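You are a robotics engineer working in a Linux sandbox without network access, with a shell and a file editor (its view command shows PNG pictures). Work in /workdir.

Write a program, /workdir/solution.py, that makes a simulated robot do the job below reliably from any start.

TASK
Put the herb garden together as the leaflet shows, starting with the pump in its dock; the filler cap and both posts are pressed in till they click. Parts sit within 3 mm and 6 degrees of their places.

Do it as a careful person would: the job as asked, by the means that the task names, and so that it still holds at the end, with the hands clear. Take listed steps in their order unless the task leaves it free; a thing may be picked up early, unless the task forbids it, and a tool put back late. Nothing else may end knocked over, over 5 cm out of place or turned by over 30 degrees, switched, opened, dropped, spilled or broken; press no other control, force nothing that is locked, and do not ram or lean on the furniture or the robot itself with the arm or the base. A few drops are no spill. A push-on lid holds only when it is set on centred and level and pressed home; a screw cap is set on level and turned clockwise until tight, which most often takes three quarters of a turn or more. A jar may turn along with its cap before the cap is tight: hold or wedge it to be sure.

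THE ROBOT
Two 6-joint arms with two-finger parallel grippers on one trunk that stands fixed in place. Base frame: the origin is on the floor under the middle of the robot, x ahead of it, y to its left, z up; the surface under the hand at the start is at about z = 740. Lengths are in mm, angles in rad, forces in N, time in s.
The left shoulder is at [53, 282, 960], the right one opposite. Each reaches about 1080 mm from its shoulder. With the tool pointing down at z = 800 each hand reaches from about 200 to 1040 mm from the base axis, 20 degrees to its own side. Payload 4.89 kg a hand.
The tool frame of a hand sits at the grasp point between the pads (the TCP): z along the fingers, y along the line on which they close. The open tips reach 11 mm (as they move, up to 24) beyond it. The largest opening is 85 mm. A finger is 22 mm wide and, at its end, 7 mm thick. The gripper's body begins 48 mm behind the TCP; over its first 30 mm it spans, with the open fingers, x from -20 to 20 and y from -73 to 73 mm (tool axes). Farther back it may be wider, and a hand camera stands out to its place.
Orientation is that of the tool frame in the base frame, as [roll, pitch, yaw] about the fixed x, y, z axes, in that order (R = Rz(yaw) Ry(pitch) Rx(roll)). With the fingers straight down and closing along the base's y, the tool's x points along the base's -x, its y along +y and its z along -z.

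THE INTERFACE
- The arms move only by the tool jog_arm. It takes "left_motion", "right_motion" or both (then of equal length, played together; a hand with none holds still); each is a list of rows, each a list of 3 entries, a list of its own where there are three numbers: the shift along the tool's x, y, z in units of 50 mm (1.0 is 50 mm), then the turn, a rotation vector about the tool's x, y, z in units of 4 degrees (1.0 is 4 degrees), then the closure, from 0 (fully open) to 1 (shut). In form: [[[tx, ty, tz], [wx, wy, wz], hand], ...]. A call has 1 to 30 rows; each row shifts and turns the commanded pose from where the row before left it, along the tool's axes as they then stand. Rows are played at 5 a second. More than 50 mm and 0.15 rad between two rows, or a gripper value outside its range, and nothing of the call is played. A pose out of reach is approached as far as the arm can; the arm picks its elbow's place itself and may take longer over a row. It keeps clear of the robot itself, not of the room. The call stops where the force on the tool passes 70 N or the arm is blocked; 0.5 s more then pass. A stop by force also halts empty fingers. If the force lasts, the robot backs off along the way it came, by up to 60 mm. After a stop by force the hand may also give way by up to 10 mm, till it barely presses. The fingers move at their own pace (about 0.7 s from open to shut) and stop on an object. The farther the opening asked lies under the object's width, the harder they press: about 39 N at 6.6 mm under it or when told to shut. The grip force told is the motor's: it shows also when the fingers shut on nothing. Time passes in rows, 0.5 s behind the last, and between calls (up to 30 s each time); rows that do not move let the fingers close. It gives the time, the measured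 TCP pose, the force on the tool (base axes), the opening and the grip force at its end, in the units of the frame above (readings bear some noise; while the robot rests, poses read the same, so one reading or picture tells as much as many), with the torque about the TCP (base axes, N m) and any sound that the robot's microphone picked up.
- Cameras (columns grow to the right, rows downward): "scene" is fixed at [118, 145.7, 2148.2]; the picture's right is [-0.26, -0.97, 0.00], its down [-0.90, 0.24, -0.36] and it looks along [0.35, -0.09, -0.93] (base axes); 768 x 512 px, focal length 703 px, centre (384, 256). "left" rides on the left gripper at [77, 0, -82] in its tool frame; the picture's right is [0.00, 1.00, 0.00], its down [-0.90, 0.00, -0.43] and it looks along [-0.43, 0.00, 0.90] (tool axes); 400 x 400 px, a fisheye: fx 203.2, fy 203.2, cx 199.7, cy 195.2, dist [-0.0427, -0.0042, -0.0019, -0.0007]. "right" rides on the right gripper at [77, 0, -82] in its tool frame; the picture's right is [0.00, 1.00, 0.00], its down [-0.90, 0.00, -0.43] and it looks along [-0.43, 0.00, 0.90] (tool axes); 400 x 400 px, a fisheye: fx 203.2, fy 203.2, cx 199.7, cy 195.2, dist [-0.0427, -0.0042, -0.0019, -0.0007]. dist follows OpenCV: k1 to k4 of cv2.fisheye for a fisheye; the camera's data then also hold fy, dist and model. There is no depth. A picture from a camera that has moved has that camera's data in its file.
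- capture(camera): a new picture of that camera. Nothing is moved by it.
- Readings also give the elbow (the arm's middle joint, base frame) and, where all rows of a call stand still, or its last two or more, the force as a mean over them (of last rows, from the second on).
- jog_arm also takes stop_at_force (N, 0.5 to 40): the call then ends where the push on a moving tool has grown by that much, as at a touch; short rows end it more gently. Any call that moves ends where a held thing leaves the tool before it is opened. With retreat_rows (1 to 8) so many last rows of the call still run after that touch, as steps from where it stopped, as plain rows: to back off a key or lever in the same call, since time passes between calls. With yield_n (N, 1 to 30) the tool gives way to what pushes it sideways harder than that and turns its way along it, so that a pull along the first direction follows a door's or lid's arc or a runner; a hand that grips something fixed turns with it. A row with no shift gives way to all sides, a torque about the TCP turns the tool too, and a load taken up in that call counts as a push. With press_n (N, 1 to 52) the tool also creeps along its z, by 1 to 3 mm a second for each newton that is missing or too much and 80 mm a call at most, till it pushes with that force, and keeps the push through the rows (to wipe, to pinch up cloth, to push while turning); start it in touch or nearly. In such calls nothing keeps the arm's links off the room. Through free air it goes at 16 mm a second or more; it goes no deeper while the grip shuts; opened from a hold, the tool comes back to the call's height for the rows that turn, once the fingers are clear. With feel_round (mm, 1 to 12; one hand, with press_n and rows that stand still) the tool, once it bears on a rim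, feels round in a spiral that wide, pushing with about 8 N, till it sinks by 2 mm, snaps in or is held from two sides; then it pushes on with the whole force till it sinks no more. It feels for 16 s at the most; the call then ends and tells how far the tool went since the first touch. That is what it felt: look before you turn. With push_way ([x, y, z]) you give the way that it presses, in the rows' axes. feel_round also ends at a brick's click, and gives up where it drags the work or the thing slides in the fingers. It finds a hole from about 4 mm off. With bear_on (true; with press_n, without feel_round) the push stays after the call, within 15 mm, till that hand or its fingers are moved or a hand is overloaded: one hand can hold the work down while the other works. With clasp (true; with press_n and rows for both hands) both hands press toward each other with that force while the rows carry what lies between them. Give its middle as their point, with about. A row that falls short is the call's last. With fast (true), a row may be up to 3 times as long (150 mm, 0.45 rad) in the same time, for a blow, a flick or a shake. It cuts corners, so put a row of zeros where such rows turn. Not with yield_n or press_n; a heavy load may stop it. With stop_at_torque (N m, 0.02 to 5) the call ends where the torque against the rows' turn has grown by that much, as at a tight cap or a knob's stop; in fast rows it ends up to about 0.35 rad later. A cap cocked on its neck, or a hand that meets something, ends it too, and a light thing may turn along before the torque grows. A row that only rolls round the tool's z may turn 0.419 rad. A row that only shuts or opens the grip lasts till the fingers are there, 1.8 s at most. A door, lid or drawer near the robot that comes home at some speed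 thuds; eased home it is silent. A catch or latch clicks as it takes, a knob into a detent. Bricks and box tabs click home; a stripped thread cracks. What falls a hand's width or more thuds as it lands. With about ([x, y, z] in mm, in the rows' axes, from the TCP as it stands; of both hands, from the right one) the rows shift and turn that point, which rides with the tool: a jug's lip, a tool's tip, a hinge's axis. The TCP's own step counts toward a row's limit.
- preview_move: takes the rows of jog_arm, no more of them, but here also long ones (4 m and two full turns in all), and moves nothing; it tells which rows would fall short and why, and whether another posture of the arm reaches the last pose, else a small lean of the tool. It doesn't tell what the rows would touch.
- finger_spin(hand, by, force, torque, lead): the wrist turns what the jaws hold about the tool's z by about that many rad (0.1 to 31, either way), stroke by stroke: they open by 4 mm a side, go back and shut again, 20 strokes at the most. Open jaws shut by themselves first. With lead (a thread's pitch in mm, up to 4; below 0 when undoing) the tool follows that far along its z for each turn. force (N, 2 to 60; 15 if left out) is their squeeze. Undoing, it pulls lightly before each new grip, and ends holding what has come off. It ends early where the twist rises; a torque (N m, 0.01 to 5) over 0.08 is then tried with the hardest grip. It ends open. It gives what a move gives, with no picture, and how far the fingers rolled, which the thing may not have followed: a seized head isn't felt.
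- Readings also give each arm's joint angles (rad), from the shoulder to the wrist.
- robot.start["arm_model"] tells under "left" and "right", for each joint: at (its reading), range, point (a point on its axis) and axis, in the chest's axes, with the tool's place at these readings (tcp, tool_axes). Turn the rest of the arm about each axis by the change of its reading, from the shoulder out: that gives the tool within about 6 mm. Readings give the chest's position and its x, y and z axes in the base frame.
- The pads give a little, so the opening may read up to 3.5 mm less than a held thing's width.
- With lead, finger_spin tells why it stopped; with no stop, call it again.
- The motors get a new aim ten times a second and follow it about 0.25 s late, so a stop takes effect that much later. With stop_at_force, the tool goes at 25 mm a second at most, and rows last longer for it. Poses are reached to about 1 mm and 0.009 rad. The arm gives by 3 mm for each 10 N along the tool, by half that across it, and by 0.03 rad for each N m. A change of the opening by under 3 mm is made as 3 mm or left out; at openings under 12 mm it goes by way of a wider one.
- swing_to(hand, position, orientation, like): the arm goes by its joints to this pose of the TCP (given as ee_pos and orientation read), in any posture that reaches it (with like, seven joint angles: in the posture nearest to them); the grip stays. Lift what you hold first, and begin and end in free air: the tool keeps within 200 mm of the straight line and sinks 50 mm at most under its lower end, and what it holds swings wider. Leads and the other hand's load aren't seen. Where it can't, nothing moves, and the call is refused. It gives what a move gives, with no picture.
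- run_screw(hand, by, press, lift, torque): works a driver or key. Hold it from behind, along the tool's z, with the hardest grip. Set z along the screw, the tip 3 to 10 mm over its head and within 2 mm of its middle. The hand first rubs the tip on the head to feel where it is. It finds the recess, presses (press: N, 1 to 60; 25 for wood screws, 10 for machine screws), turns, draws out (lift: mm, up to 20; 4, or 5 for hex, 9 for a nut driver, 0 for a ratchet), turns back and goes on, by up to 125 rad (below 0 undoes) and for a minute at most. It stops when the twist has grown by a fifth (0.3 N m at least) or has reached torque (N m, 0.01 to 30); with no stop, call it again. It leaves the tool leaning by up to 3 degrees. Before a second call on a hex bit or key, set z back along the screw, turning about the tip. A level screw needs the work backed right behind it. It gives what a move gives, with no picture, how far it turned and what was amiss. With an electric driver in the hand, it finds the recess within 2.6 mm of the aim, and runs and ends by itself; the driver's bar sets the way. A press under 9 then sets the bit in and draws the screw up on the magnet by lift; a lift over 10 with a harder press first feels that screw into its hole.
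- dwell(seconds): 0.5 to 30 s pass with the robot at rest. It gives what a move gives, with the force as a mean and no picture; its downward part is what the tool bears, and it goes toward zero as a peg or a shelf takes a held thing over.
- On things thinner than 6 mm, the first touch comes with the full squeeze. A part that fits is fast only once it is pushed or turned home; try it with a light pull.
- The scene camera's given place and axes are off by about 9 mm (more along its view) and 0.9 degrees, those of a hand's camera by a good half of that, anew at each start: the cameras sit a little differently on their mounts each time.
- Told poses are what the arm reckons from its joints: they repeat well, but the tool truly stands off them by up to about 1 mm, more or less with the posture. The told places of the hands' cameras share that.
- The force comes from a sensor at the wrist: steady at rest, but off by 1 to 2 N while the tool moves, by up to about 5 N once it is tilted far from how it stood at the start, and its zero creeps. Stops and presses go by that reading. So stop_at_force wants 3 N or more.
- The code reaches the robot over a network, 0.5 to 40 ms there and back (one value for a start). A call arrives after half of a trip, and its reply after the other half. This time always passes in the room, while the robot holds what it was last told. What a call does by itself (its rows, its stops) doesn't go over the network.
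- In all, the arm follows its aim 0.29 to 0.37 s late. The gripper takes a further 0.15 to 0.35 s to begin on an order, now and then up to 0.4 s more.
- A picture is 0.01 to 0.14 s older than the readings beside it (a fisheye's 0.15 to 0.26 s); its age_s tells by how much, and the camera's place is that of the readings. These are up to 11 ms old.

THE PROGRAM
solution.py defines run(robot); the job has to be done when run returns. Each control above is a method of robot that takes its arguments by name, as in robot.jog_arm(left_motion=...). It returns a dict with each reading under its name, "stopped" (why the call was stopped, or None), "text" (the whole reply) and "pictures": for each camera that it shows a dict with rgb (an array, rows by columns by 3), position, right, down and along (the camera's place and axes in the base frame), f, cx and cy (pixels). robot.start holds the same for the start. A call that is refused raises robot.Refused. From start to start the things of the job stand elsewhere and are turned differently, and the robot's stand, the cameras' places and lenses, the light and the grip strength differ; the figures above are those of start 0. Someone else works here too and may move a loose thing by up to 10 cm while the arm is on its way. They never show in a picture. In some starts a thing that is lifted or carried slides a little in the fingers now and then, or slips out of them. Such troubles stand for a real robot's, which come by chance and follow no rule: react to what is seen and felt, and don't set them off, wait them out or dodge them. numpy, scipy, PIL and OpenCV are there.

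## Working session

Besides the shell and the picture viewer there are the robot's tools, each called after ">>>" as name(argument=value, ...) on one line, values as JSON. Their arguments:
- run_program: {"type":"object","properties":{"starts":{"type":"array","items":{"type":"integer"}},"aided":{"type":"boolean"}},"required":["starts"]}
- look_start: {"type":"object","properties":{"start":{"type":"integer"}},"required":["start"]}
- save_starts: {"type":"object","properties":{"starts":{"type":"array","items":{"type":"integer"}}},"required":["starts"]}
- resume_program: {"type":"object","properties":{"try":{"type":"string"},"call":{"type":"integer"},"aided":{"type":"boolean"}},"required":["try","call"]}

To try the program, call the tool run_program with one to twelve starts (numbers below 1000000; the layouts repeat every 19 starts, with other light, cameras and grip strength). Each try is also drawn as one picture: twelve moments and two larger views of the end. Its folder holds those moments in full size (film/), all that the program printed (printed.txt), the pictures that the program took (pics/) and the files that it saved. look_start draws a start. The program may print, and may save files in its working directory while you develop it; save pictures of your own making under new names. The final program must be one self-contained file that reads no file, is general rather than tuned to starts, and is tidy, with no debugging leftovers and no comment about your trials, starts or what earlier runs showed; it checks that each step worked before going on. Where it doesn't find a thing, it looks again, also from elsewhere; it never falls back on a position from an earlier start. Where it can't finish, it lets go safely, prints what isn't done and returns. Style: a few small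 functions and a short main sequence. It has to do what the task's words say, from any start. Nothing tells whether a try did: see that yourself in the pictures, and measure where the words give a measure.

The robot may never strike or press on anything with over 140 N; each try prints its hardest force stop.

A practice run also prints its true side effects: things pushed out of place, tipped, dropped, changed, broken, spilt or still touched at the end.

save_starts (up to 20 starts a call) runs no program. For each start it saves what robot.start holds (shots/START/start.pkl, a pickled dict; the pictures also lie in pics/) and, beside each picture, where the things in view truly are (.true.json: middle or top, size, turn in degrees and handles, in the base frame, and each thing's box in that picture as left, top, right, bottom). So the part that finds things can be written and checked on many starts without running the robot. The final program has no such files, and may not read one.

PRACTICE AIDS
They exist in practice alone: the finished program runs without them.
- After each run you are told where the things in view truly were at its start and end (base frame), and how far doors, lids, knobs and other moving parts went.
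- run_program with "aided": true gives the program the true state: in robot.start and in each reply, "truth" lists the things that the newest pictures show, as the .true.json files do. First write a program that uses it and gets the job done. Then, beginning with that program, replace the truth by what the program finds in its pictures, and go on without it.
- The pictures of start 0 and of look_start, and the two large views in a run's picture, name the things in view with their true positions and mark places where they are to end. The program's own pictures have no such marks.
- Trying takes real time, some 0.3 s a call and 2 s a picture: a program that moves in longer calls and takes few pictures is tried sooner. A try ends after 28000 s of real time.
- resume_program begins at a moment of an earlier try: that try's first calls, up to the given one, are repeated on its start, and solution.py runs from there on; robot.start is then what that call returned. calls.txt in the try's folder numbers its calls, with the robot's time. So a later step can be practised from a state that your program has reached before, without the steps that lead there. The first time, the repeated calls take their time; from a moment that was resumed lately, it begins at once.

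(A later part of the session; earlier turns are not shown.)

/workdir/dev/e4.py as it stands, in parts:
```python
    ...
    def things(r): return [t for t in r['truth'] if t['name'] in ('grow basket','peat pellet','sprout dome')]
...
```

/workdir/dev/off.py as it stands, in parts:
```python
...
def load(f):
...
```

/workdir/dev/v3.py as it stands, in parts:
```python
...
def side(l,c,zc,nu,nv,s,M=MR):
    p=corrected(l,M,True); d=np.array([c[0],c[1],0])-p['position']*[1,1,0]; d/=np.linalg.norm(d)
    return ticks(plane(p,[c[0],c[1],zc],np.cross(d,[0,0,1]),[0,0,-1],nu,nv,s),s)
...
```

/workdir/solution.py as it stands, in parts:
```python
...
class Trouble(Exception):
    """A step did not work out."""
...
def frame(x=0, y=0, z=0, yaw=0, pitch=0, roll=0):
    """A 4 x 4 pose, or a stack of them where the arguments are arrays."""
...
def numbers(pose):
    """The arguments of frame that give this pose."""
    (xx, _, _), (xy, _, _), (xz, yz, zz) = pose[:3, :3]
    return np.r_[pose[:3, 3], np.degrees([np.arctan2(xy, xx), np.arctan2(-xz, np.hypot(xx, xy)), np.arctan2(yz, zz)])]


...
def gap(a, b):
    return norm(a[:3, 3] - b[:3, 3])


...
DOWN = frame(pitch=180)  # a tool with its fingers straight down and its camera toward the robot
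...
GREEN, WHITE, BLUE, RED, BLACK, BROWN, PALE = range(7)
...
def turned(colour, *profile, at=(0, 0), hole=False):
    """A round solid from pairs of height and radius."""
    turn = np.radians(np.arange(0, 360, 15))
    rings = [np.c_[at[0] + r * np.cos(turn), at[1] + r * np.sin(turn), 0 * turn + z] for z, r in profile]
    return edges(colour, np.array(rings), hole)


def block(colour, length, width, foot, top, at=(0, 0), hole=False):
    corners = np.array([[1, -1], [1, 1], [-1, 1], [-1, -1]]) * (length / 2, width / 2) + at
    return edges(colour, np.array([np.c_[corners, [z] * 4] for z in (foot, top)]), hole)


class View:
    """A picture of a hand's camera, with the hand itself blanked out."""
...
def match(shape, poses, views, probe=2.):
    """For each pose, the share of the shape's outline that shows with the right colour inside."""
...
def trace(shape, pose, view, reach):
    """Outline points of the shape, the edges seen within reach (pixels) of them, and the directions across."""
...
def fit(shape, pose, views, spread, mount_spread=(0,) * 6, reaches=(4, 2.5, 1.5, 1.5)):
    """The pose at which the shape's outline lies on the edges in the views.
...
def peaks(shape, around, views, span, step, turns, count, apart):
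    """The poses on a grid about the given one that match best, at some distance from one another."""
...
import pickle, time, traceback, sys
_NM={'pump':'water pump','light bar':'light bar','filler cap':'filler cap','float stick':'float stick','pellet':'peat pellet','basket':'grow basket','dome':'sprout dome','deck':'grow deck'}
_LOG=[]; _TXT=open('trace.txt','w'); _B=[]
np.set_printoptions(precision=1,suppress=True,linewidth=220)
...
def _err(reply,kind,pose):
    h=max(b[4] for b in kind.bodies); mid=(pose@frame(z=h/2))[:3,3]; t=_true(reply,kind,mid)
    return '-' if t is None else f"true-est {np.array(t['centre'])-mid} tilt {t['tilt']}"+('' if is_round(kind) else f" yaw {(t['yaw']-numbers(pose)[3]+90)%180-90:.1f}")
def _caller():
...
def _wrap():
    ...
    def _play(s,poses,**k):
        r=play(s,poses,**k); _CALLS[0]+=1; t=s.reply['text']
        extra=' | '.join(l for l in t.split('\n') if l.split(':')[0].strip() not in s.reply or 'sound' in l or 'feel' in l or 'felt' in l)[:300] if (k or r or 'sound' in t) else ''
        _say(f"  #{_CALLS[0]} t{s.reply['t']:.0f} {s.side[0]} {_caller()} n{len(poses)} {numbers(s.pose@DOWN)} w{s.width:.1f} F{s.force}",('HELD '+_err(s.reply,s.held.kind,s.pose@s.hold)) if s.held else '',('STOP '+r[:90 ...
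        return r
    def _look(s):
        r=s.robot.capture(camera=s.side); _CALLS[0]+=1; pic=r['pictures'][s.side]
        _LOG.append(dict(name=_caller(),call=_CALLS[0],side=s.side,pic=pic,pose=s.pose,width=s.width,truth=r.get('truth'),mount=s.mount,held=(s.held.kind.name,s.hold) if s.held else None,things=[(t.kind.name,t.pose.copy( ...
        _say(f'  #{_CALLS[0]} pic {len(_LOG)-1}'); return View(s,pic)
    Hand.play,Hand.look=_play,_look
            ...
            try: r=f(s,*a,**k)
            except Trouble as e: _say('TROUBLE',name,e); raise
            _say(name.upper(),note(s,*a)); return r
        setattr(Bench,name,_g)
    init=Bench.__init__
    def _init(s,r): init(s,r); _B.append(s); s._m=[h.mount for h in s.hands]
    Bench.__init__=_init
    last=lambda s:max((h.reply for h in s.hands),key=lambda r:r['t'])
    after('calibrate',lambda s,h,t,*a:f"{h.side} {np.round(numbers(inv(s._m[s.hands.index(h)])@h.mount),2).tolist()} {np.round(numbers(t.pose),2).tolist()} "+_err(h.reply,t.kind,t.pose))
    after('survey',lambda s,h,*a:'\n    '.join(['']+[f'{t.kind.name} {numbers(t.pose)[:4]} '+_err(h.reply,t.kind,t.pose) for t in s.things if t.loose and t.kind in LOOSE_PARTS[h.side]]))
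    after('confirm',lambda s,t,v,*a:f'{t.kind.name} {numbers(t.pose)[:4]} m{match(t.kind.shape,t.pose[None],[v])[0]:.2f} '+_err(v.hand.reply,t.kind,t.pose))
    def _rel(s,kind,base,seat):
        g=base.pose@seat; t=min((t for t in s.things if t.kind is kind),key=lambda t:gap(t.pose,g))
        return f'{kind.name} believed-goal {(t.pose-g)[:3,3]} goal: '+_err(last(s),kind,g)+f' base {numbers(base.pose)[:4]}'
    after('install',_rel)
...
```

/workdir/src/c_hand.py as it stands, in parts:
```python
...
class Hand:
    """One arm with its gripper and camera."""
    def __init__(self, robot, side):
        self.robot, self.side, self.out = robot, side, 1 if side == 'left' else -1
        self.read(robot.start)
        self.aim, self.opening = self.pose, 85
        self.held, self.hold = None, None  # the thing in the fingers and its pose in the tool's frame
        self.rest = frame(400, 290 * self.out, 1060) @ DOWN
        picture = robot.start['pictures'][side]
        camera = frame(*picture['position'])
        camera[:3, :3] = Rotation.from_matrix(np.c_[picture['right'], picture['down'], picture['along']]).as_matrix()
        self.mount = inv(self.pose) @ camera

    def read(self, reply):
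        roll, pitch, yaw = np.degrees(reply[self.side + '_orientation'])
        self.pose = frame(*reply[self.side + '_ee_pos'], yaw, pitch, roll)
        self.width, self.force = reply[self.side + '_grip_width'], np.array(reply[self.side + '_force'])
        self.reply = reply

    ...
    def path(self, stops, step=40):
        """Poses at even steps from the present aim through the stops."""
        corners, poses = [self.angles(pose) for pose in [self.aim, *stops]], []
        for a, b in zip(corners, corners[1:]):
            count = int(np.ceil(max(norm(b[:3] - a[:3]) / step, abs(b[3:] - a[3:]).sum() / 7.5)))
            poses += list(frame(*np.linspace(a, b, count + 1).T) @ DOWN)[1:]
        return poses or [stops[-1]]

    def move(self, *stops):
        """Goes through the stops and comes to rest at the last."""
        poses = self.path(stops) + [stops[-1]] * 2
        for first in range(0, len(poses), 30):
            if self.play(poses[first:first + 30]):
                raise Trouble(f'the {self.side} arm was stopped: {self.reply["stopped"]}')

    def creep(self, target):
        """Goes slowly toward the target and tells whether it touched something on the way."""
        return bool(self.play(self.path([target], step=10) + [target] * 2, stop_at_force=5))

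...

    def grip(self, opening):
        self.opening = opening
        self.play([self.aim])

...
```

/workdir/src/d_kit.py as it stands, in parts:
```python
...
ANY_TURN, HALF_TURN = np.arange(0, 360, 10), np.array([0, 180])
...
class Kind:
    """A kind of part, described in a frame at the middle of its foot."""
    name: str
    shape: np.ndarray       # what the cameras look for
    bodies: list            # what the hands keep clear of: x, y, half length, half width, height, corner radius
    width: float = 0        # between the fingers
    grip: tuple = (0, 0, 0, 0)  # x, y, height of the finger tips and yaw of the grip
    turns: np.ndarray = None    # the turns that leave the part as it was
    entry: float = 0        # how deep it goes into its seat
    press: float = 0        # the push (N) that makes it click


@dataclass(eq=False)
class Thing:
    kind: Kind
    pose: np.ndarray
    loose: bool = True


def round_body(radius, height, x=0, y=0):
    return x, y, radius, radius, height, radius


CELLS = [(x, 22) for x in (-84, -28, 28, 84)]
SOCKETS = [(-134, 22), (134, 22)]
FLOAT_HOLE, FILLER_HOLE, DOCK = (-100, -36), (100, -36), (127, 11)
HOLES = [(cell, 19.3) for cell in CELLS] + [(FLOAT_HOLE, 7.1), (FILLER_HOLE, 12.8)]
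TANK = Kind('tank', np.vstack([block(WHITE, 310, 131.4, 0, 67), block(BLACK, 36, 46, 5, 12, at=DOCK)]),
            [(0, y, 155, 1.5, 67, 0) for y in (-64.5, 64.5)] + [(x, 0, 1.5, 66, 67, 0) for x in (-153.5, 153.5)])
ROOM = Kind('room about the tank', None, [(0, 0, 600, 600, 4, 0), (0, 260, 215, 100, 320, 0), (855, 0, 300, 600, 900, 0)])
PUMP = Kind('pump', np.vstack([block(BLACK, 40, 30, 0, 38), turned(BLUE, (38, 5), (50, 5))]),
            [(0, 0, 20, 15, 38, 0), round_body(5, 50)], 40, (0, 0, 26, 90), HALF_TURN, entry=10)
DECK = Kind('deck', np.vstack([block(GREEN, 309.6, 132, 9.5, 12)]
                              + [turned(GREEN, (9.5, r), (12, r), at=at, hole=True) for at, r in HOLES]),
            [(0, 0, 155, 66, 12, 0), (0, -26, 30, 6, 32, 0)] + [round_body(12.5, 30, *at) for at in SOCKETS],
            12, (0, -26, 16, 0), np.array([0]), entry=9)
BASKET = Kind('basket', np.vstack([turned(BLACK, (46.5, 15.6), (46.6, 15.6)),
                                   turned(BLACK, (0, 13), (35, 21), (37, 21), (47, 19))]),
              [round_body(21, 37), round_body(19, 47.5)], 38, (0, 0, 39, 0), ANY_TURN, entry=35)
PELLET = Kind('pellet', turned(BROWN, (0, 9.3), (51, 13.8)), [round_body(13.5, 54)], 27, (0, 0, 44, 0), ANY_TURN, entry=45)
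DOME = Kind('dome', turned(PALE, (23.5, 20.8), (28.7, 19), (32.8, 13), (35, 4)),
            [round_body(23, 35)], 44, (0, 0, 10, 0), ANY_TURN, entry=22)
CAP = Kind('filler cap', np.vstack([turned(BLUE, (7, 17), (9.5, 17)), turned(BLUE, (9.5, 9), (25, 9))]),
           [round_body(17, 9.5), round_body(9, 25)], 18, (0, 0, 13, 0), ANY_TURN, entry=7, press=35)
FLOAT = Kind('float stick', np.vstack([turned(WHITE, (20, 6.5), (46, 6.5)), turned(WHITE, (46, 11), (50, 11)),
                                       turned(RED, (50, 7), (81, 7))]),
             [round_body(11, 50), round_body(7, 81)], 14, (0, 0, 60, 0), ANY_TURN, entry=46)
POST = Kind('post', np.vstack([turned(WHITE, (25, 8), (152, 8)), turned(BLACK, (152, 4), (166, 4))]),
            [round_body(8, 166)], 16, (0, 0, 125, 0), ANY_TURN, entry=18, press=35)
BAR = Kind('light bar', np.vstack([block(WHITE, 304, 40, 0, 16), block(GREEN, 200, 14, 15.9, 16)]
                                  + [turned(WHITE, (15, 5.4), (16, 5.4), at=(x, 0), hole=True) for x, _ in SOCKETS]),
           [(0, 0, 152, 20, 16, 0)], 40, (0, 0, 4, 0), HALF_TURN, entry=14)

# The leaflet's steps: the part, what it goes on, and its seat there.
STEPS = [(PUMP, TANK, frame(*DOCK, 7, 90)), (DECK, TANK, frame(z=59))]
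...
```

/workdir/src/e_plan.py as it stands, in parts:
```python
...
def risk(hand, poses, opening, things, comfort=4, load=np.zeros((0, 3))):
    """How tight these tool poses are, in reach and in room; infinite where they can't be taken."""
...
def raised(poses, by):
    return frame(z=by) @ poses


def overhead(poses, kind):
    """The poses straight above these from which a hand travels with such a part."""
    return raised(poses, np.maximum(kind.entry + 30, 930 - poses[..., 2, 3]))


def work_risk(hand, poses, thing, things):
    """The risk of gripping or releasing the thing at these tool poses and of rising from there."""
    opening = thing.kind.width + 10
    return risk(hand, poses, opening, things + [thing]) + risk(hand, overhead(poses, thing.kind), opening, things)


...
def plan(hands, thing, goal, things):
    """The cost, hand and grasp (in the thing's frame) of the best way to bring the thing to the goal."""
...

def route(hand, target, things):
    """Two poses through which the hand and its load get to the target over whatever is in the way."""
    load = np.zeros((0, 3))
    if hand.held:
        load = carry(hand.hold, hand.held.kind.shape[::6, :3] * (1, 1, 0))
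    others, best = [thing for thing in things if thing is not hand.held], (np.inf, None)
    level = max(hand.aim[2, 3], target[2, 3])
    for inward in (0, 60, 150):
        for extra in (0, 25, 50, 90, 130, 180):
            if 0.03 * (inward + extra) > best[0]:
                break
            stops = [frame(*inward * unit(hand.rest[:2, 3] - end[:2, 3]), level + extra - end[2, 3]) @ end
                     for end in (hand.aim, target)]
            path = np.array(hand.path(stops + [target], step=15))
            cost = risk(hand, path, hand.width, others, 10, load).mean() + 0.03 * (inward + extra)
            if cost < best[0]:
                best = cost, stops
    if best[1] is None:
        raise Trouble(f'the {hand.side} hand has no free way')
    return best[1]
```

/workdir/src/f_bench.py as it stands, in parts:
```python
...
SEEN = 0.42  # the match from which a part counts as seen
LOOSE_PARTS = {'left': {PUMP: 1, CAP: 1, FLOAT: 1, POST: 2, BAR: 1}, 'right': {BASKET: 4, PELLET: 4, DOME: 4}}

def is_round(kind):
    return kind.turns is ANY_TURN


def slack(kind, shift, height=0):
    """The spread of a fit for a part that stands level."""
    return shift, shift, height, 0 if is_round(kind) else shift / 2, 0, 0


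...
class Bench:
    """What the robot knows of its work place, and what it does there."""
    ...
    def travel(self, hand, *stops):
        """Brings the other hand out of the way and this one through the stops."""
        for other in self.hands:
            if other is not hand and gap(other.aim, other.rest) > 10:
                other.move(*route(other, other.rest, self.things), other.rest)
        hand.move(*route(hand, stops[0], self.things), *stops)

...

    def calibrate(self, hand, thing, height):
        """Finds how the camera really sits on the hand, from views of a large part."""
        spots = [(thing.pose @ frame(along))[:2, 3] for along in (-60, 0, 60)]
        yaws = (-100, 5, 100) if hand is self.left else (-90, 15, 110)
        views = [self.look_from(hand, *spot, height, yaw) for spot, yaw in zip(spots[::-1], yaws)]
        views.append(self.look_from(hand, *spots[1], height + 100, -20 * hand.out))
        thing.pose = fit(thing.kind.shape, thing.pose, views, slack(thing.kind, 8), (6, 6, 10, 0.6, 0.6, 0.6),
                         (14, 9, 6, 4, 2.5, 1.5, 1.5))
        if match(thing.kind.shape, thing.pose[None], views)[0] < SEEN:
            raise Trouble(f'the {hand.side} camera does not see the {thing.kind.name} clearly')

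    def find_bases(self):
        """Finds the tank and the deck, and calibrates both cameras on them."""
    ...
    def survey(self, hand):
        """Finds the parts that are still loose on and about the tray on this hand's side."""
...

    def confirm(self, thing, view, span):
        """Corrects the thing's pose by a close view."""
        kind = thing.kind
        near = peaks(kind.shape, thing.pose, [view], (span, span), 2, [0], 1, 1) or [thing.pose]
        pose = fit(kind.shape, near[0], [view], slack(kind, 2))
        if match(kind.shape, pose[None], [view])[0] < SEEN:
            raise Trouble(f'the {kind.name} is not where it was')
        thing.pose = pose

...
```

View /tmp/a.png

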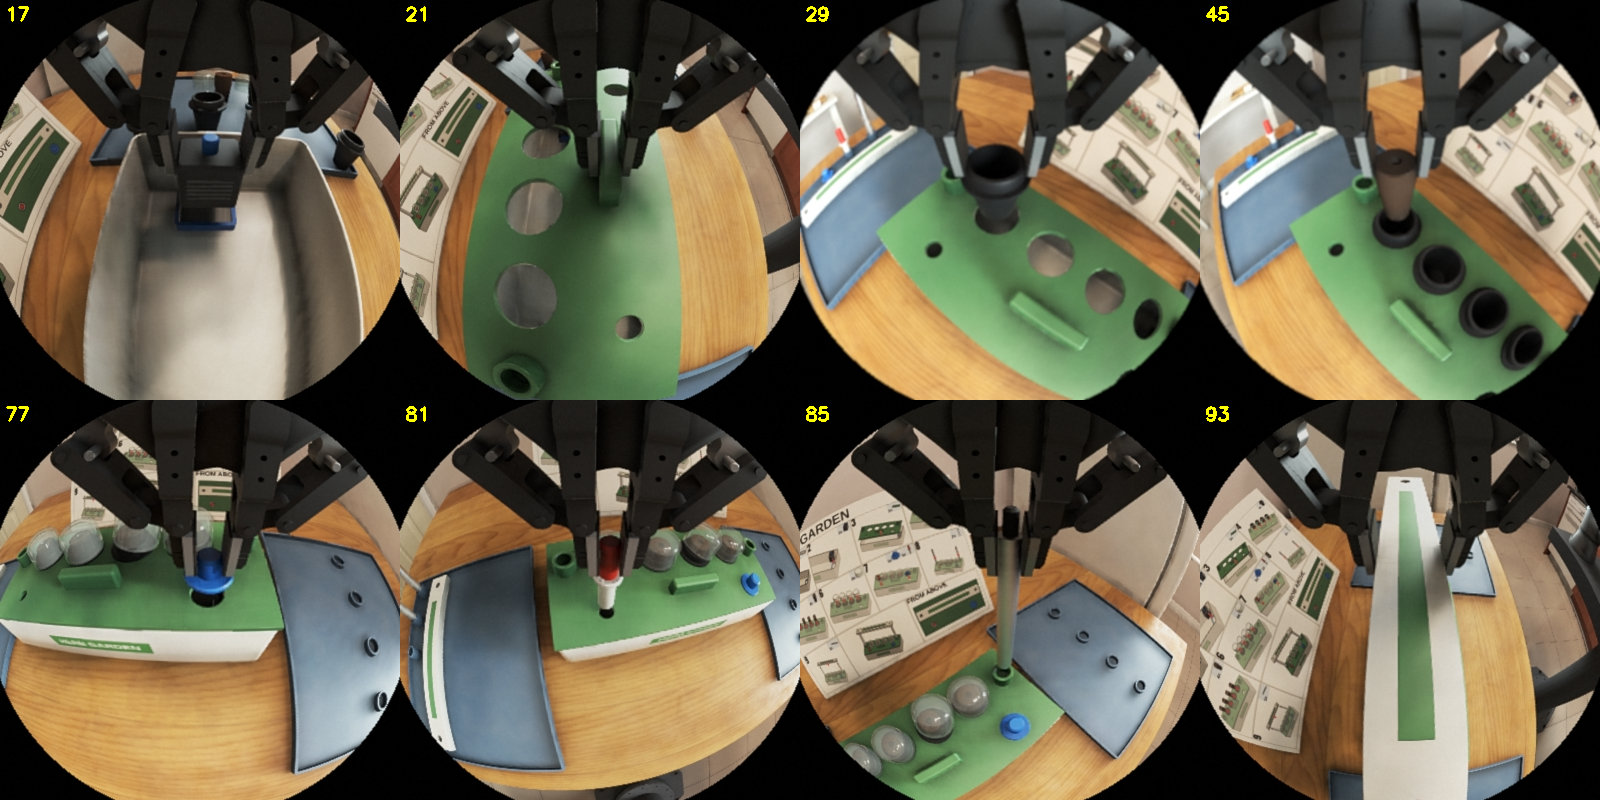

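```bash
cd /workdir && python - <<'E'
import re
p='src/c_hand.py'; s=open(p).read()
old=s[s.index("    def creep(self"):s.index("    def grip(self")]
new='''    def creep(self, target, step):
        """Goes slowly toward the target and tells whether it touched something on the way."""
        poses = self.path([target], max(step, gap(self.aim, target) / 27))
        return bool(self.play(poses + [target] * 2, stop_at_force=5))

    def press(self, force):
        """Presses straight down and tells whether that clicked."""
        self.play([self.aim] * 6, press_n=force, push_way=list(-self.aim[2, :3]))
        self.aim = self.pose
        return 'click' in self.reply['text']

'''
s=s.replace(old,new); open(p,'w').write(s)

p='src/d_kit.py'; s=open(p).read()
s=s.replace("""    press: float = 0        # the push (N) that makes it click
""","""    press: float = 0        # the push (N) that makes it click
    squeeze: float = 0      # the opening asked for; only a part that gives needs one


@dataclass(eq=False)
class Step:
    \"\"\"A step of the leaflet: a part goes into its seat on the base.\"\"\"
    kind: Kind
    base: Kind
    place: np.ndarray   # of the mate, in the base's frame
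    mate: np.ndarray    # the shape that takes the part
    height: float       # of the seated part's foot in the mate's frame
""")
s=s.replace("[round_body(23, 35)], 44, (0, 0, 10, 0), ANY_TURN, entry=22)","[round_body(23, 35)], 46, (0, 0, 10, 0), ANY_TURN, entry=22, squeeze=44.5)")
s=s.replace("(127, 11)","(126.5, 10.5)")
old=s[s.index("# The leaflet's steps"):]
new='''
def bore(radius, top):
    return turned(GREEN, (top - 2.5, radius), (top, radius), hole=True)


DOCK_RIM = block(BLACK, 46, 36, 5, 12)
BASKET_RIM = turned(BLACK, (35, 21), (37, 21))
PINS = np.vstack([turned(BLACK, (164, 4), (178, 4), at=(x, 0)) for x, _ in SOCKETS])

STEPS = [Step(PUMP, TANK, frame(*DOCK, 0, 90), DOCK_RIM, 7), Step(DECK, TANK, frame(), TANK.shape, 60)]
STEPS += [Step(BASKET, DECK, frame(*cell), bore(19.3, 12), -23) for cell in CELLS]
STEPS += [Step(PELLET, DECK, frame(*cell, -23), BASKET_RIM, 3) for cell in CELLS]
STEPS += [Step(DOME, DECK, frame(*cell, -23), BASKET_RIM, 38.3) for cell in CELLS]
STEPS += [Step(CAP, DECK, frame(*FILLER_HOLE), bore(12.8, 12), 5), Step(FLOAT, DECK, frame(*FLOAT_HOLE), bore(7.1, 12), -33.5)]
STEPS += [Step(POST, DECK, frame(*socket), bore(8.35, 29.4), 12) for socket in SOCKETS[::-1]]
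STEPS += [Step(BAR, DECK, frame(0, 22), PINS, 164)]
'''
s=s.replace(old,new); open(p,'w').write(s)

p='src/f_bench.py'; s=open(p).read()
old=s[s.index("    def confirm(self"):]
new='''    def sight(self, hand, tool, spot):
        """A close view with the hand turned as in the tool pose and its camera as nearly over the spot as there is room for."""
        aside = (spot - tool @ hand.mount)[:2, 3]
        share, lift = (axis.ravel() for axis in np.meshgrid([0.8, 0.6, 0.4, 0.2, 0], np.arange(40, 200, 15)))
        poses = frame(*aside[:, None] * share, lift) @ tool
        hand.opening = 85
        self.travel(hand, poses[np.argmin(risk(hand, poses, 85, self.things, 10) + 0.1 * lift - 15 * share)])
        return hand.look()

    def confirm(self, kind, shape, pose, view):
        """The pose near the given one at which the shape shows in the view."""
        near = peaks(shape, pose, [view], (6, 6), 2, [0], 1, 1) or [pose]
        pose = fit(shape, near[0], [view], slack(kind, 2))
        self.score = match(shape, pose[None], [view])[0]
        return pose

    def take(self, hand, thing, grasp):
        """Grips the thing and lifts it."""
        kind = thing.kind
        thing.pose = self.confirm(kind, kind.shape, thing.pose, self.sight(hand, thing.pose @ grasp, thing.pose))
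        if self.score < SEEN:
            raise Trouble(f'the {kind.name} is not where it was')
        clear = max(body[4] for body in kind.bodies) - kind.grip[2] + 10
        hand.opening = kind.width + 10
        self.travel(hand, raised(thing.pose @ grasp, clear + 20), raised(thing.pose @ grasp, clear))
        if hand.creep(thing.pose @ grasp, 4):
            raise Trouble(f'the fingers met something beside the {kind.name}')
        hand.grip(kind.squeeze)
        if abs(hand.width - kind.width) > 4:
            raise Trouble(f'the fingers did not get the {kind.name}')
        x, _, z, _, pitch, _ = numbers(inv(hand.pose) @ thing.pose @ grasp)
        hand.held, hand.hold = thing, frame(x, 0, z, pitch=pitch) @ inv(grasp)
        hand.look()
        hand.move(overhead(hand.aim, kind))

    def lower(self, hand, target):
        """Lowers what is held to the target; where it lands on a rim, tries again a little aside."""
        height, heading = hand.held.kind.entry + 5, frame(yaw=numbers(target)[3])
        for x, y in PROBES:
            aim = frame(*(heading @ frame(x, y))[:3, 3]) @ target
            hand.move(raised(aim, height))
            error = (aim @ hand.hold - hand.pose @ hand.hold)[:2, 3]
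            hand.creep(frame(*error * (norm(error) > 0.5), -5) @ aim, 1.5)
            height = hand.pose[2, 3] - target[2, 3] + 4
            if height < 4 + 3:
                return
        raise Trouble(f'the {hand.held.kind.name} does not go into its seat')

    def put(self, hand, goal):
        """Sets the held thing down at the goal and lets go."""
        thing, kind = hand.held, hand.held.kind
        target = release(hand, kind, hand.hold, goal, [other for other in self.things if other is not thing])
        self.travel(hand, overhead(target, kind), raised(target, kind.entry + 15))
        hand.look()
        self.lower(hand, target)
        if kind.press:
            hand.press(kind.press)
        thing.pose, hand.held = goal @ frame(yaw=numbers(inv(goal) @ target @ hand.hold)[3]), None
        hand.grip(kind.width + 10)
        hand.move(raised(hand.aim, 50))
        thing.pose = self.confirm(kind, kind.shape, thing.pose, self.sight(hand, target, goal))

    def install(self, step):
        """Brings a loose part into its seat, by way of the table where no hand reaches both."""
        kind, mate = step.kind, self.bases[step.base].pose @ step.place
        thing = min((thing for thing in self.things if thing.kind is kind and thing.loose), key=lambda t: t.pose[0, 3])
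        cost, hand, grasp = plan(self.hands, thing, raised(mate, step.height), self.things)
        if cost > 50:
            spot = self.things[2].pose @ frame(0, -150, 0, 90 * (kind is PUMP))
            cost, hand, grasp = plan(self.hands, thing, spot, self.things)
            self.take(hand, thing, grasp)
            self.put(hand, spot)
            cost, hand, grasp = plan(self.hands, thing, raised(mate, step.height), self.things)
        tool = release(hand, kind, inv(grasp), raised(mate, step.height), [other for other in self.things if other is not thing])
        mate = self.confirm(kind, step.mate, mate, self.sight(hand, tool, mate))
        self.take(hand, thing, grasp)
        self.put(hand, raised(mate, step.height))
        thing.loose = False


def run(robot):
    bench = Bench(robot)
    bench.find_bases()
    for step in STEPS:
        for attempt in range(3):
            try:
                bench.install(step)
                break
            except Trouble:
                if any(hand.held for hand in bench.hands):
                    raise
                for hand in bench.hands:
                    if step.kind in LOOSE_PARTS[hand.side]:
                        hand.grip(step.kind.width + 10)
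                        hand.move(raised(hand.aim, 60))
                        bench.survey(hand)
        if step.kind is DECK:
            bench.calibrate(bench.right, bench.bases[DECK], 900)
    for hand in bench.hands:
        bench.travel(hand, hand.rest)
'''
s=s.replace(old,new)
s=s.replace("\n\ndef is_round","""PROBES = sorted(((1.2 * x, 1.2 * y) for x in range(-3, 4) for y in range(-2, 3)), key=lambda p: np.hypot(0.8 * p[0], p[1]))[:21]


def is_round""",1)
open(p,'w').write(s)

p='src/e_plan.py'; s=open(p).read()
s=s.replace("def route(hand",'''def release(hand, kind, hold, goal, things):
    """The best tool pose in which a part, held like this, is at the goal."""
    options = goal @ frame(yaw=kind.turns) @ inv(hold)
    return options[work_risk(hand, options, Thing(kind, goal), things).argmin()]


def route(hand''')
open(p,'w').write(s)
E
cat > dev/trace.py <<'E'


# ======== development tracing (not part of the final program)
import pickle, time, traceback, sys, glob
_NM={'pump':'water pump','light bar':'light bar','filler cap':'filler cap','float stick':'float stick','pellet':'peat pellet','basket':'grow basket','dome':'sprout dome','deck':'grow deck'}
_KINDS={k.name:k for k in (TANK,ROOM,PUMP,DECK,BASKET,PELLET,DOME,CAP,FLOAT,POST,BAR)}
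_LOG=[]; _STATES=[]; _TXT=open('trace.txt','w'); _B=[]
np.set_printoptions(precision=1,suppress=True,linewidth=220)
def _say(*a): print(*a,file=_TXT,flush=True)
def _true(reply,kind,p):
    c=[t for t in reply.get('truth') or [] if t['name']==_NM.get(kind.name)]
    if not c: return None
    t=min(c,key=lambda t:norm(np.array(t['centre'])-p)); return t
def _err(reply,kind,pose):
    h=max(b[4] for b in kind.bodies); mid=(pose@frame(z=h/2))[:3,3]; t=_true(reply,kind,mid)
    return '-' if t is None else f"true-est {np.array(t['centre'])-mid} tilt {t['tilt']}"+('' if is_round(kind) else f" yaw {(t['yaw']-numbers(pose)[3]+90)%180-90:.1f}")
def _caller():
    f=sys._getframe(2); n=[]
    while f and len(n)<3:
        if not f.f_code.co_name.startswith(('_','<')): n.append(f.f_code.co_name)
        f=f.f_back
    return '/'.join(n[::-1])
_CALLS=[0]; _LAST=[{}]
def _wrap():
    play,look=Hand.play,Hand.look
    def _play(s,poses,**k):
        try: r=play(s,poses,**k)
        except s.robot.Refused as e: _say('REFUSED',e); raise
        _CALLS[0]+=1; t=s.reply['text']; _LAST[0]=s.reply
        extra=[l for l in t.split('\n') if l.split(':')[0].strip() not in s.reply and not l.startswith(('stopped','played')) and l.strip()]
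        extra=' | '.join(extra)[:300]+''.join(f' KEY {k}={v}' for k,v in s.reply.items() if not k.startswith(('left','right','chest','stopped','text','t','pictures')))
        r0=r and ('touch' if 'changed by as much' in r else r[:200])
        _say(f"  #{_CALLS[0]} t{s.reply['t']:.0f} {s.side[0]} {_caller()} n{len(poses)} {numbers(s.pose@DOWN)} w{s.width:.1f} F{s.force}",(f'HELD {(s.pose@s.hold)[:3,3]} '+_err(s.reply,s.held.kind,s.pose@s.hold)) if s.held else '',('STOP '+r0) if r else '',extra)
        return r
    def _look(s):
        r=s.robot.capture(camera=s.side); _CALLS[0]+=1; pic=r['pictures'][s.side]; _LAST[0]=r
        _LOG.append(dict(name=_caller(),call=_CALLS[0],side=s.side,pic=pic,pose=s.pose,width=s.width,truth=r.get('truth'),mount=s.mount,held=(s.held.kind.name,s.hold) if s.held else None,things=[(t.kind.name,t.pose.copy(),t.loose) for t in _B[0].things],step=len(_STATES)))
        _say(f'  #{_CALLS[0]} pic {len(_LOG)-1}'); return View(s,pic)
    Hand.play,Hand.look=_play,_look
    def after(name,note):
        f=getattr(Bench,name,None)
        if f is None: return
        def _g(s,*a,**k):
            try: r=f(s,*a,**k)
            except Trouble as e: _say('TROUBLE',name,e); raise
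            _say(name.upper(),note(s,r,*a)); return r
        setattr(Bench,name,_g)
    init=Bench.__init__
    def _init(s,r):
        if r.start['t']>0:
            r.start['pictures']=pickle.load(open('/workdir/shots/0/start.pkl','rb'))['pictures']
        init(s,r); _B.append(s); s._m=[h.mount for h in s.hands]
    Bench.__init__=_init
    after('calibrate',lambda s,r,h,t,*a:f"{h.side} {np.round(numbers(inv(s._m[s.hands.index(h)])@h.mount),2).tolist()} {np.round(numbers(t.pose),2).tolist()} "+_err(_LAST[0],t.kind,t.pose))
    after('survey',lambda s,r,h,*a:'\n    '.join(['']+[f'{t.kind.name} {numbers(t.pose)[:4]} '+_err(_LAST[0],t.kind,t.pose) for t in s.things if t.loose and t.kind in LOOSE_PARTS[h.side]]))
    def _conf(s,r,kind,shape,pose,v,*a):
        _LOG[-1]['confirm']=(kind.name,shape is kind.shape,pose,r)
        return f"{kind.name} {'part' if shape is kind.shape else 'mate'} {numbers(r)[:4]} moved {(numbers(r)-numbers(pose))[:4]} m{match(shape,r[None],[v])[0]:.2f} "+(_err(_LAST[0],kind,r) if shape is kind.shape else '')
    after('confirm',_conf)
    after('lower',lambda s,r,h,t,*a:f'{h.held.kind.name} foot-goal {(h.pose@h.hold-t@h.hold)[:3,3]}')
    after('install',lambda s,r,step:step.kind.name)
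    inst=Bench.install
    def _inst(s,step):
        _STATES.append(dict(call=_CALLS[0],t=max(h.reply['t'] for h in s.hands),step=STEPS.index(step),things=[(t.kind.name,t.pose.copy(),t.loose) for t in s.things],trays=s.trays,hands=[(h.aim,h.opening,h.mount) for h in s.hands]))
        _say(f'STEP {STEPS.index(step)} {step.kind.name} at call {_CALLS[0]}'); return inst(s,step)
    Bench.install=_inst
    fb=Bench.find_bases
    def _fb(s):
        t=s.left.reply['t']
        if t==0: return fb(s)
        st=min(pickle.load(open(f'/workdir/runs/{_RESUME}/states.pkl','rb')),key=lambda x:abs(x['t']-t))
        s.things=[Thing(_KINDS[k],p,l) for k,p,l in st['things']]; s.trays=st['trays']; _CALLS[0]=st['call']
        s.bases={t.kind:t for t in s.things if t.kind in (TANK,DECK)}
        for h,(a,o,m) in zip(s.hands,st['hands']): h.aim,h.opening,h.mount=a,o,m
        _say('RESUMED',st['step'],st['t'],t); del STEPS[:st['step']]
    Bench.find_bases=_fb
_wrap(); _run=run
def run(robot):
    t0=time.time()
    try: _run(robot)
    except Exception: _say(traceback.format_exc()); print('EXC',traceback.format_exc()[-120:])
    pickle.dump(_LOG,open('log.pkl','wb')); pickle.dump(_STATES,open('states.pkl','wb')); _say('real',time.time()-t0,'cpu',time.process_time())
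E
cat > dev/mk.sh <<'E'
#!/bin/bash
# dev/mk.sh final | dev/mk.sh [run dir to resume from]
cd /workdir; python - "$@" <<'P'
import glob,sys
s='\n'.join(open(f).read() for f in sorted(glob.glob('src/*.py')))
if 'final' not in sys.argv: s+=open('dev/trace.py').read()+f'_RESUME={(sys.argv[1:] or [None])[0]!r}\n'
open('solution.py','w').write(s); compile(s,'s','exec'); print(len(s.split('\n')),'lines')
P
E
dev/mk.sh; df -h /workdir | tail -1; du -sh runs/010_start0
```

```text
786 lines
/dev/vda        252G  2.0G   80G   3% /
70M	runs/010_start0
```

>>> run_program(starts=[0], aided=true)

```text
start 0: the program ran to its end; ended at 257 s after 135 calls; force stops 0; side effects: none; picture: runs/011_start0/film.png
truly, at the start (base frame, mm): water pump middle [565.0, 415.0, 769.0], turned 3.0 degrees; grow deck middle [702.0, 249.0, 760.0], turned 3.0 degrees; grow basket middle [571.0, -220.0, 768.0], turned 114.0 degrees; peat pellet middle [597.0, -336.0, 771.0], turned -92.0 degrees; sprout dome middle [594.0, -424.0, 761.0], turned -92.0 degrees; grow basket middle [680.0, -251.0, 768.0], turned -92.0 degrees; peat pellet middle [677.0, -339.0, 771.0], turned -92.0 degrees; sprout dome middle [674.0, -427.0, 761.0], turned -92.0 degrees; grow basket middle [753.0, -270.0, 768.0], turned 92.0 degrees; peat pellet middle [727.0, -351.0, 771.0], turned 152.0 degrees; sprout dome middle [754.0, -429.0, 761.0], turned -92.0 degrees; grow basket middle [818.0, -233.0, 768.0], turned -51.0 degrees; peat pellet middle [841.0, -372.0, 771.0], turned -104.0 degrees; sprout dome middle [837.0, -448.0, 761.0], turned -111.0 degrees; float stick middle [704.0, 421.0, 784.0], turned -87.0 degrees; light bar middle [697.0, 367.0, 752.0], turned 3.0 degrees
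truly, at the end (base frame, mm): water pump middle [758.0, -142.0, 772.0], turned -180.0 degrees; grow deck middle [745.0, -14.0, 816.0], turned -90.0 degrees; grow basket middle [767.0, 70.0, 801.0], turned 145.0 degrees; peat pellet middle [597.0, -336.0, 771.0], turned -92.0 degrees; sprout dome middle [594.0, -424.0, 761.0], turned -92.0 degrees; grow basket middle [680.0, -253.0, 768.0], turned -108.0 degrees; peat pellet middle [677.0, -339.0, 771.0], turned -92.0 degrees; sprout dome middle [674.0, -427.0, 761.0], turned -92.0 degrees; grow basket middle [753.0, -270.0, 768.0], turned 92.0 degrees; peat pellet middle [727.0, -351.0, 771.0], turned 152.0 degrees; sprout dome middle [754.0, -429.0, 761.0], turned -92.0 degrees; grow basket middle [818.0, -233.0, 768.0], turned -51.0 degrees; peat pellet middle [841.0, -372.0, 771.0], turned -104.0 degrees; sprout dome middle [837.0, -448.0, 761.0], turned -111.0 degrees; float stick middle [704.0, 421.0, 784.0], turned -87.0 degrees; light bar middle [697.0, 367.0, 752.0], turned 3.0 degrees
EXC rm was stopped: stopped in row 4 (right hand): the held thing left the tool; the commanded pose is now the measured one
```

```bash
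cd /workdir && sed -n '/STEP 0/,$p' runs/011_start0/trace.txt | grep -v "travel/move\| pic " | cut -c1-220 | head -90
```

```text
STEP 0 pump at call 32
CONFIRM pump mate [ 760.1 -145.2  740.     0.1] moved [ 5.4 -4.9  0.   0.4] m0.27 
CONFIRM pump part [564.3 419.2 744.    2.5] moved [0.4 4.5 0.  1.7] m0.67 true-est [ 0.7 -4.2  0. ] tilt 0 yaw 0.5
  #39 t96 l install/take/creep n11 [565.1 417.9 794.6  92.4  -9.9   0.1] w50.3 F[ 0.3  0.1 -0.1]   
  #40 t98 l install/take/grip n1 [565.1 417.9 794.7  92.4  -9.9   0.1] w40.0 F[ 0.5 -0.3  0.1]   
  #42 t100 l install/take/move n6 [564.7 417.6 930.2  92.4  -9.9   0.1] w40.0 F[-0.1  0.2 -1. ] HELD [564.6 419.  879.5] true-est [ 0.4 -5.   0.5] tilt 0 yaw -0.4  
  #46 t108 l put/lower/move n3 [ 759.9 -143.9  812.1  -89.7  -10.1   -0.2] w40.0 F[-0.1  0.1 -0.8] HELD [ 759.7 -145.4  761.4] true-est [0.2 4.4 0.6] tilt 0 yaw -0.3  
  #47 t110 l put/lower/creep n16 [ 758.8 -143.9  805.5  -89.7  -10.1   -0.2] w40.0 F[-1.2  0.2 -0.2] HELD [ 758.6 -145.4  754.8] true-est [-0.7  4.4  0.2] tilt 0 yaw -0.3 STOP touch 
  #48 t112 l put/lower/move n3 [ 760.7 -144.9  809.6  -90.2   -9.9    0.2] w40.0 F[ 0.3  0.  -1. ] HELD [ 760.9 -146.3  758.9] true-est [0.2 3.3 0.1] tilt 0 yaw 0.2  
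  #49 t113 l put/lower/creep n14 [ 760.7 -145.2  806.5  -90.2   -9.9    0.3] w40.0 F[0.1 0.5 0.4] HELD [ 760.9 -146.6  755.8] true-est [0.2 3.6 0.2] tilt 0 yaw 0.2 STOP touch 
  #50 t115 l put/lower/move n3 [ 760.4 -143.3  810.5  -89.7   -9.8   -0.1] w40.0 F[ 0.3  0.2 -1. ] HELD [ 760.3 -144.6  759.8] true-est [-0.4  3.6  0.2] tilt 0 yaw -0.3  
  #51 t116 l put/lower/creep n14 [ 760.4 -142.6  806.7  -89.7   -9.9    0. ] w40.0 F[-0.1  0.3  0.2] HELD [ 760.4 -144.   756. ] true-est [-0.4  4.   0. ] tilt 0 yaw -0.3 STOP touch 
  #52 t118 l put/lower/move n3 [ 761.2 -143.9  810.5  -89.7   -9.8   -0.1] w40.0 F[ 0.2  0.  -0.8] HELD [ 761.1 -145.2  759.8] true-est [-0.2  4.2  0.2] tilt 0 yaw -0.3  
  #53 t119 l put/lower/creep n14 [ 761.4 -144.2  806.8  -89.7   -9.9    0. ] w40.0 F[0.  0.1 0.9] HELD [ 761.4 -145.6  756.1] true-est [-0.4  4.6 -0.1] tilt 0 yaw -0.3 STOP touch 
  #54 t121 l put/lower/move n3 [ 758.3 -143.2  810.4  -90.2   -9.9    0. ] w40.0 F[-0.1  0.  -0.8] HELD [ 758.3 -144.6  759.7] true-est [-0.3  3.6  0.3] tilt 0 yaw -0.8  
  #55 t123 l put/lower/creep n15 [ 758.5 -143.4  804.8  -90.2   -9.8   -0.1] w40.0 F[-1.4  0.1 -0.4] HELD [ 758.4 -144.7  754.1] true-est [-0.5  3.7 -0.1] tilt 0 yaw 0.2 STOP touch 
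  #56 t124 l put/lower/move n3 [ 761.9 -144.7  809.3  -89.7   -9.8   -0.1] w40.0 F[ 0.1  0.3 -0.9] HELD [ 761.8 -146.   758.6] true-est [0.1 4.  0.4] tilt 0 yaw -0.3  
  #57 t126 l put/lower/creep n13 [ 761.8 -145.8  806.7  -89.7   -9.9   -0.1] w40.0 F[-0.2  0.4  0.7] HELD [ 761.7 -147.2  756. ] true-est [0.2 4.2 0. ] tilt 0 yaw -0.3 STOP touch 
  #58 t127 l put/lower/move n3 [ 758.6 -144.7  810.6  -89.7   -9.8   -0.1] w40.0 F[ 0.2  0.1 -1.2] HELD [ 758.5 -146.   759.9] true-est [-0.6  4.   0.1] tilt 0 yaw -0.3  
  #59 t129 l put/lower/creep n14 [ 758.4 -144.4  804.9  -89.7   -9.8   -0.1] w40.0 F[-0.7  0.7  0.4] HELD [ 758.3 -145.7  754.2] true-est [-0.4  3.7 -0.2] tilt 0 yaw -0.3 STOP touch 
  #60 t130 l put/lower/move n3 [ 761.5 -142.8  809.5  -90.3  -10.     0.4] w40.0 F[ 0.4  0.1 -1. ] HELD [ 761.8 -144.2  758.8] true-est [-0.7  4.2  0.2] tilt 0 yaw -0.7  
  #61 t131 l put/lower/creep n13 [ 761.6 -142.8  806.7  -90.3   -9.9    0.4] w40.0 F[ 0.3 -0.1  0.5] HELD [ 761.9 -144.2  756. ] true-est [0.2 4.2 0. ] tilt 0 yaw -0.7 STOP touch 
  #62 t133 l put/lower/move n3 [ 758.1 -142.9  810.3  -89.6  -10.3   -0.3] w40.0 F[ 0.3  0.1 -0.9] HELD [ 757.8 -144.6  759.6] true-est [0.  4.5 0.4] tilt 1 yaw -0.4  
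  #63 t134 l put/lower/creep n14 [ 758.3 -142.3  804.6  -89.6  -10.3   -0.4] w40.0 F[-0.7  0.  -0.8] HELD [ 758.  -144.   753.9] true-est [-0.1  3.9  0.1] tilt 1 yaw -0.3 STOP touch 
  #64 t136 l put/lower/move n3 [ 760.9 -146.   809.4  -89.7   -9.6    0.2] w40.0 F[-0.2  0.1 -1.1] HELD [ 761.1 -147.1  758.7] true-est [0.  4.2 0.3] tilt 0 yaw -0.3  
  #65 t137 l put/lower/creep n13 [ 760.6 -147.   806.7  -89.7   -9.6    0.2] w40.0 F[0.  0.2 0.2] HELD [ 760.8 -148.1  756. ] true-est [-0.7  4.2  0. ] tilt 0 yaw -0.3 STOP touch 
  #66 t139 l put/lower/move n3 [ 760.2 -141.   810.5  -90.2  -10.1   -0. ] w40.0 F[-0.3 -0.3 -1.3] HELD [ 760.2 -142.5  759.8] true-est [-0.2  4.5  0.2] tilt 0 yaw 0.2  
  #67 t140 l put/lower/creep n14 [ 760.4 -141.1  806.6  -90.2  -10.1    0.1] w40.0 F[-0.1  0.4  0.8] HELD [ 760.5 -142.6  755.9] true-est [-0.4  3.6  0.1] tilt 0 yaw 0.2 STOP touch 
  #68 t142 l put/lower/move n3 [ 761.  -146.2  810.6  -89.7  -10.1    0.1] w40.0 F[ 0.   0.2 -1.3] HELD [ 761.1 -147.7  759.9] true-est [-0.   4.7  0.1] tilt 0 yaw -0.3  
  #69 t143 l put/lower/creep n14 [ 761.  -145.9  806.6  -89.7  -10.     0.2] w40.0 F[ 0.  -0.5 -0.4] HELD [ 761.2 -147.3  755.9] true-est [-0.1  4.3  0.1] tilt 0 yaw -0.3 STOP touch 
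  #70 t144 l put/lower/move n3 [ 758.7 -146.2  810.5  -89.6   -9.8   -0.3] w40.0 F[-0.2  0.5 -1.4] HELD [ 758.4 -147.5  759.8] true-est [-0.6  3.5  0.2] tilt 0 yaw -0.4  
  #71 t146 l put/lower/creep n14 [ 759.1 -145.4  805.9  -89.6   -9.8   -0.3] w40.0 F[-0.1  0.6 -0.1] HELD [ 758.8 -146.7  755.2] true-est [ 0.   3.7 -0.2] tilt 0 yaw -0.4 STOP touch 
  #72 t148 l put/lower/move n3 [ 761.2 -142.   809.7  -90.1   -9.8   -0.3] w40.0 F[ 0.  -0.2 -1.1] HELD [ 760.9 -143.3  759. ] true-est [-0.1  4.3  0. ] tilt 0 yaw 0.2  
  #73 t149 l put/lower/creep n14 [ 761.  -142.1  806.4  -90.2   -9.9    0.3] w40.0 F[-0.1 -0.1  0.2] HELD [ 761.3 -143.5  755.7] true-est [-0.1  4.5  0.3] tilt 0 yaw 0.2 STOP touch 
  #74 t151 l put/lower/move n3 [ 759.1 -141.6  810.3  -89.6   -9.8   -0.2] w40.0 F[-0.1 -0.3 -1.2] HELD [ 758.9 -142.9  759.6] true-est [-0.   3.9  0.4] tilt 0 yaw -0.4  
  #75 t152 l put/lower/creep n14 [ 758.9 -142.2  805.5  -89.7   -9.8   -0.2] w40.0 F[-0.1 -0.3  0.2] HELD [ 758.7 -143.5  754.8] true-est [0.2 3.5 0.2] tilt 0 yaw -0.3 STOP touch 
  #76 t154 l put/lower/move n3 [ 762.  -142.8  809.   -89.6   -9.8   -0.2] w40.0 F[ 0.3  0.2 -1. ] HELD [ 761.8 -144.1  758.3] true-est [0.1 4.1 0.7] tilt 0 yaw -0.4  
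  #77 t155 l put/lower/creep n14 [ 762.8 -143.1  806.6  -90.2   -9.9    0.3] w40.0 F[ 0.1 -0.2  0. ] HELD [ 763.1 -144.5  755.9] true-est [0.1 3.5 0.1] tilt 0 yaw 0.2 STOP touch 
  #78 t157 l put/lower/move n3 [ 757.2 -143.4  810.3  -89.6  -10.2   -0.4] w40.0 F[ 0.3 -0.1 -1.1] HELD [ 756.9 -145.   759.6] true-est [-0.   3.9  0.4] tilt 1 yaw -0.3  
  #79 t160 l put/lower/creep n14 [ 758.2 -144.2  797.7  -89.6   -9.8   -0.2] w40.0 F[ 0.  -0.1  0.2] HELD [ 758.  -145.5  747. ] true-est [-0.1  3.5  0. ] tilt 0 yaw -0.4 STOP touch 
LOWER pump foot-goal [-2.  -0.3 -0. ]
  #80 t161 l install/put/grip n1 [ 758.2 -144.2  797.7  -89.6   -9.8   -0.2] w50.0 F[ 0.1 -0.1 -0.8]   
  #81 t162 l install/put/move n4 [ 758.4 -144.3  847.6  -89.6   -9.8   -0.2] w50.0 F[ 0.1  0.  -0.2]   
CONFIRM pump part [ 758.  -141.3  747.   179.5] moved [ -2.1   3.9   0.  359.3] m0.49 true-est [ 0.  -0.7  0. ] tilt 0 yaw 0.5
INSTALL pump
STEP 1 deck at call 83
CONFIRM deck mate [745.  -12.8 740.  -89.9] moved [0.2 0.9 0.  0.3] m0.82 
CONFIRM deck part [702.1 248.8 744.    2.6] moved [ 0.2 -0.1  0.   0.1] m0.88 true-est [-0.1  0.2  0. ] tilt 0 yaw 0.4
  #89 t176 l install/take/creep n9 [703.6 222.4 785.    2.7   0.2   0.1] w21.5 F[0.5 0.  0. ]   
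  #90 t177 l install/take/grip n1 [703.6 222.4 785.2   2.7   0.1   0.1] w11.8 F[ 0.5  0.2 -0.1]   
  #92 t179 l install/take/move n6 [703.3 222.4 930.1   2.7  -0.    0. ] w11.8 F[ 0.5  0.1 -2.5] HELD [701.9 248.4 888.9] true-est [ 0.1 -0.4  0.1] tilt 0 yaw 0.3  
  #95 t185 l put/lower/move n3 [719.1 -13.4 854.6 -90.1  -0.    0.2] w11.8 F[ 0.1  0.6 -2.1] HELD [745.2 -13.3 813.5] true-est [-0.2 -0.8  0.5] tilt 0 yaw 0.1  
  #96 t188 l put/lower/creep n15 [718.9 -13.2 841.3 -90.1   0.1   0.1] w11.8 F[ 0.3  0.  -1.9] HELD [745.  -13.  800.1] true-est [ 0.1 -1.  -0.1] tilt 0 yaw 0.1 STOP touch 
LOWER deck foot-goal [-0.1 -0.2  0.1]
  #97 t189 l install/put/grip n1 [718.9 -13.2 841.4 -90.1   0.1   0.1] w22.6 F[0.4 0.5 0.2]   
  #98 t190 l install/put/move n4 [718.6 -13.2 890.7 -90.1   0.1   0.1] w22.6 F[ 0.1  0.1 -0.6]   
CONFIRM deck part [745.  -13.5 800.  -90.1] moved [-0.  -0.7  0.  -0.1] m0.83 true-est [ 0.  -0.5  0. ] tilt 0 yaw 0.1
INSTALL deck
CALIBRATE right [-1.35, -2.85, -0.85, -0.18, -0.25, -0.88] [745.17, -14.23, 800.0, -90.2, -0.0, 0.0] true-est [-0.2  0.2  0. ] tilt 0 yaw 0.2
STEP 2 basket at call 109
CONFIRM basket mate [767.2  70.  800.  -90.2] moved [-0.3  0.3  0.   0. ] m0.95 
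CONFIRM basket part [ 570.9 -219.8  744.     0. ] moved [-0.7 -0.4  0.   0. ] m0.84 true-est [ 0.1 -0.2  0.2] tilt 0
  #115 t224 r install/take/creep n7 [ 569.1 -219.9  807.2    9.9  -10.    -0. ] w48.1 F[ 0.9 -0.1 -0.1]   
  #116 t226 r install/take/grip n1 [ 569.2 -219.8  807.4    9.9  -10.    -0.1] w36.6 F[ 1.  -0.1  2.5]   
  #118 t228 r install/take/move n6 [ 568.8 -219.9  929.7    9.9  -10.    -0. ] w36.6 F[ 0.1  0.  -0.6] HELD [ 570.5 -219.6  866.3] true-est [-0.5 -0.4 -0. ] tilt 0  
  #121 t233 r put/lower/move n3 [765.5  69.2 880.3  39.9  -9.8   0.1] w36.6 F[0.7 0.1 0.5] HELD [766.6  70.2 816.9] true-est [-0.7 -0.2  0.4] tilt 0  
  #122 t239 r put/lower/creep n29 [765.6  69.3 840.5  39.9  -9.8  -0. ] w36.6 F[ 0.3 -0.2  1.6] HELD [766.8  70.2 777.1] true-est [ 0.2 -0.3  0.2] tilt 0 STOP touch 
LOWER basket foot-goal [-0.4  0.2  0.1]
  #123 t240 r install/put/grip n1 [765.6  69.3 840.5  39.9  -9.8   0.1] w48.8 F[ 0.5 -0.2  0.9]   
  #124 t242 r install/put/move n4 [765.7  69.2 890.5  39.9  -9.8   0.1] w48.8 F[ 0.9 -0.1 -0.3]   
CONFIRM basket part [766.6  69.1 777.   29.8] moved [-0.6 -0.9  0.   0. ] m0.82 true-est [0.4 0.9 0.2] tilt 0
INSTALL basket
STEP 3 basket at call 126
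CONFIRM basket mate [767.   13.7 800.  -90.2] moved [-0.3  0.   0.   0. ] m0.96 
CONFIRM basket part [ 677.8 -253.8  744.     0. ] moved [-1.8 -2.7  0.   0. ] m0.71 true-est [2.2 2.8 0.2] tilt 0
  #132 t254 r install/take/creep n7 [ 678.  -253.6  805.5    0.2   -0.     0. ] w48.5 F[-0.2 -0.8  0.5]   
  #133 t256 r install/take/grip n1 [ 678.  -253.6  805.7    0.2   -0.     0. ] w38.1 F[-0.1 -1.   0.5]   
  #135 t257 r install/take/move n6 [ 677.6 -253.5  908.3    0.2   -0.2    0. ] w0.0 F[ 0.  -0.6  0.5] HELD [ 677.6 -253.5  846.6] true-est [   2.5    0.5 -102.3] tilt 0 STOP stopped in row 4 (right hand): the held thing 
TROUBLE install the right arm was stopped: stopped in row 4 (right hand): the held thing left the tool; the commanded pose is now the measured one
Traceback (most recent call last):
  File "solution.py", line 782, in run
    try: _run(robot)
         ~~~~^^^^^^^
  File "solution.py", line 689, in run
    bench.install(step)
    ~~~~~~~~~~~~~^^^^^^
  File "solution.py", line 767, in _inst
    _say(f'STEP {STEPS.index(step)} {step.kind.name} at call {_CALLS[0]}'); return inst(s,step)
                                                                                   ~~~~^^^^^^^^
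  File "solution.py", line 746, in _g
```

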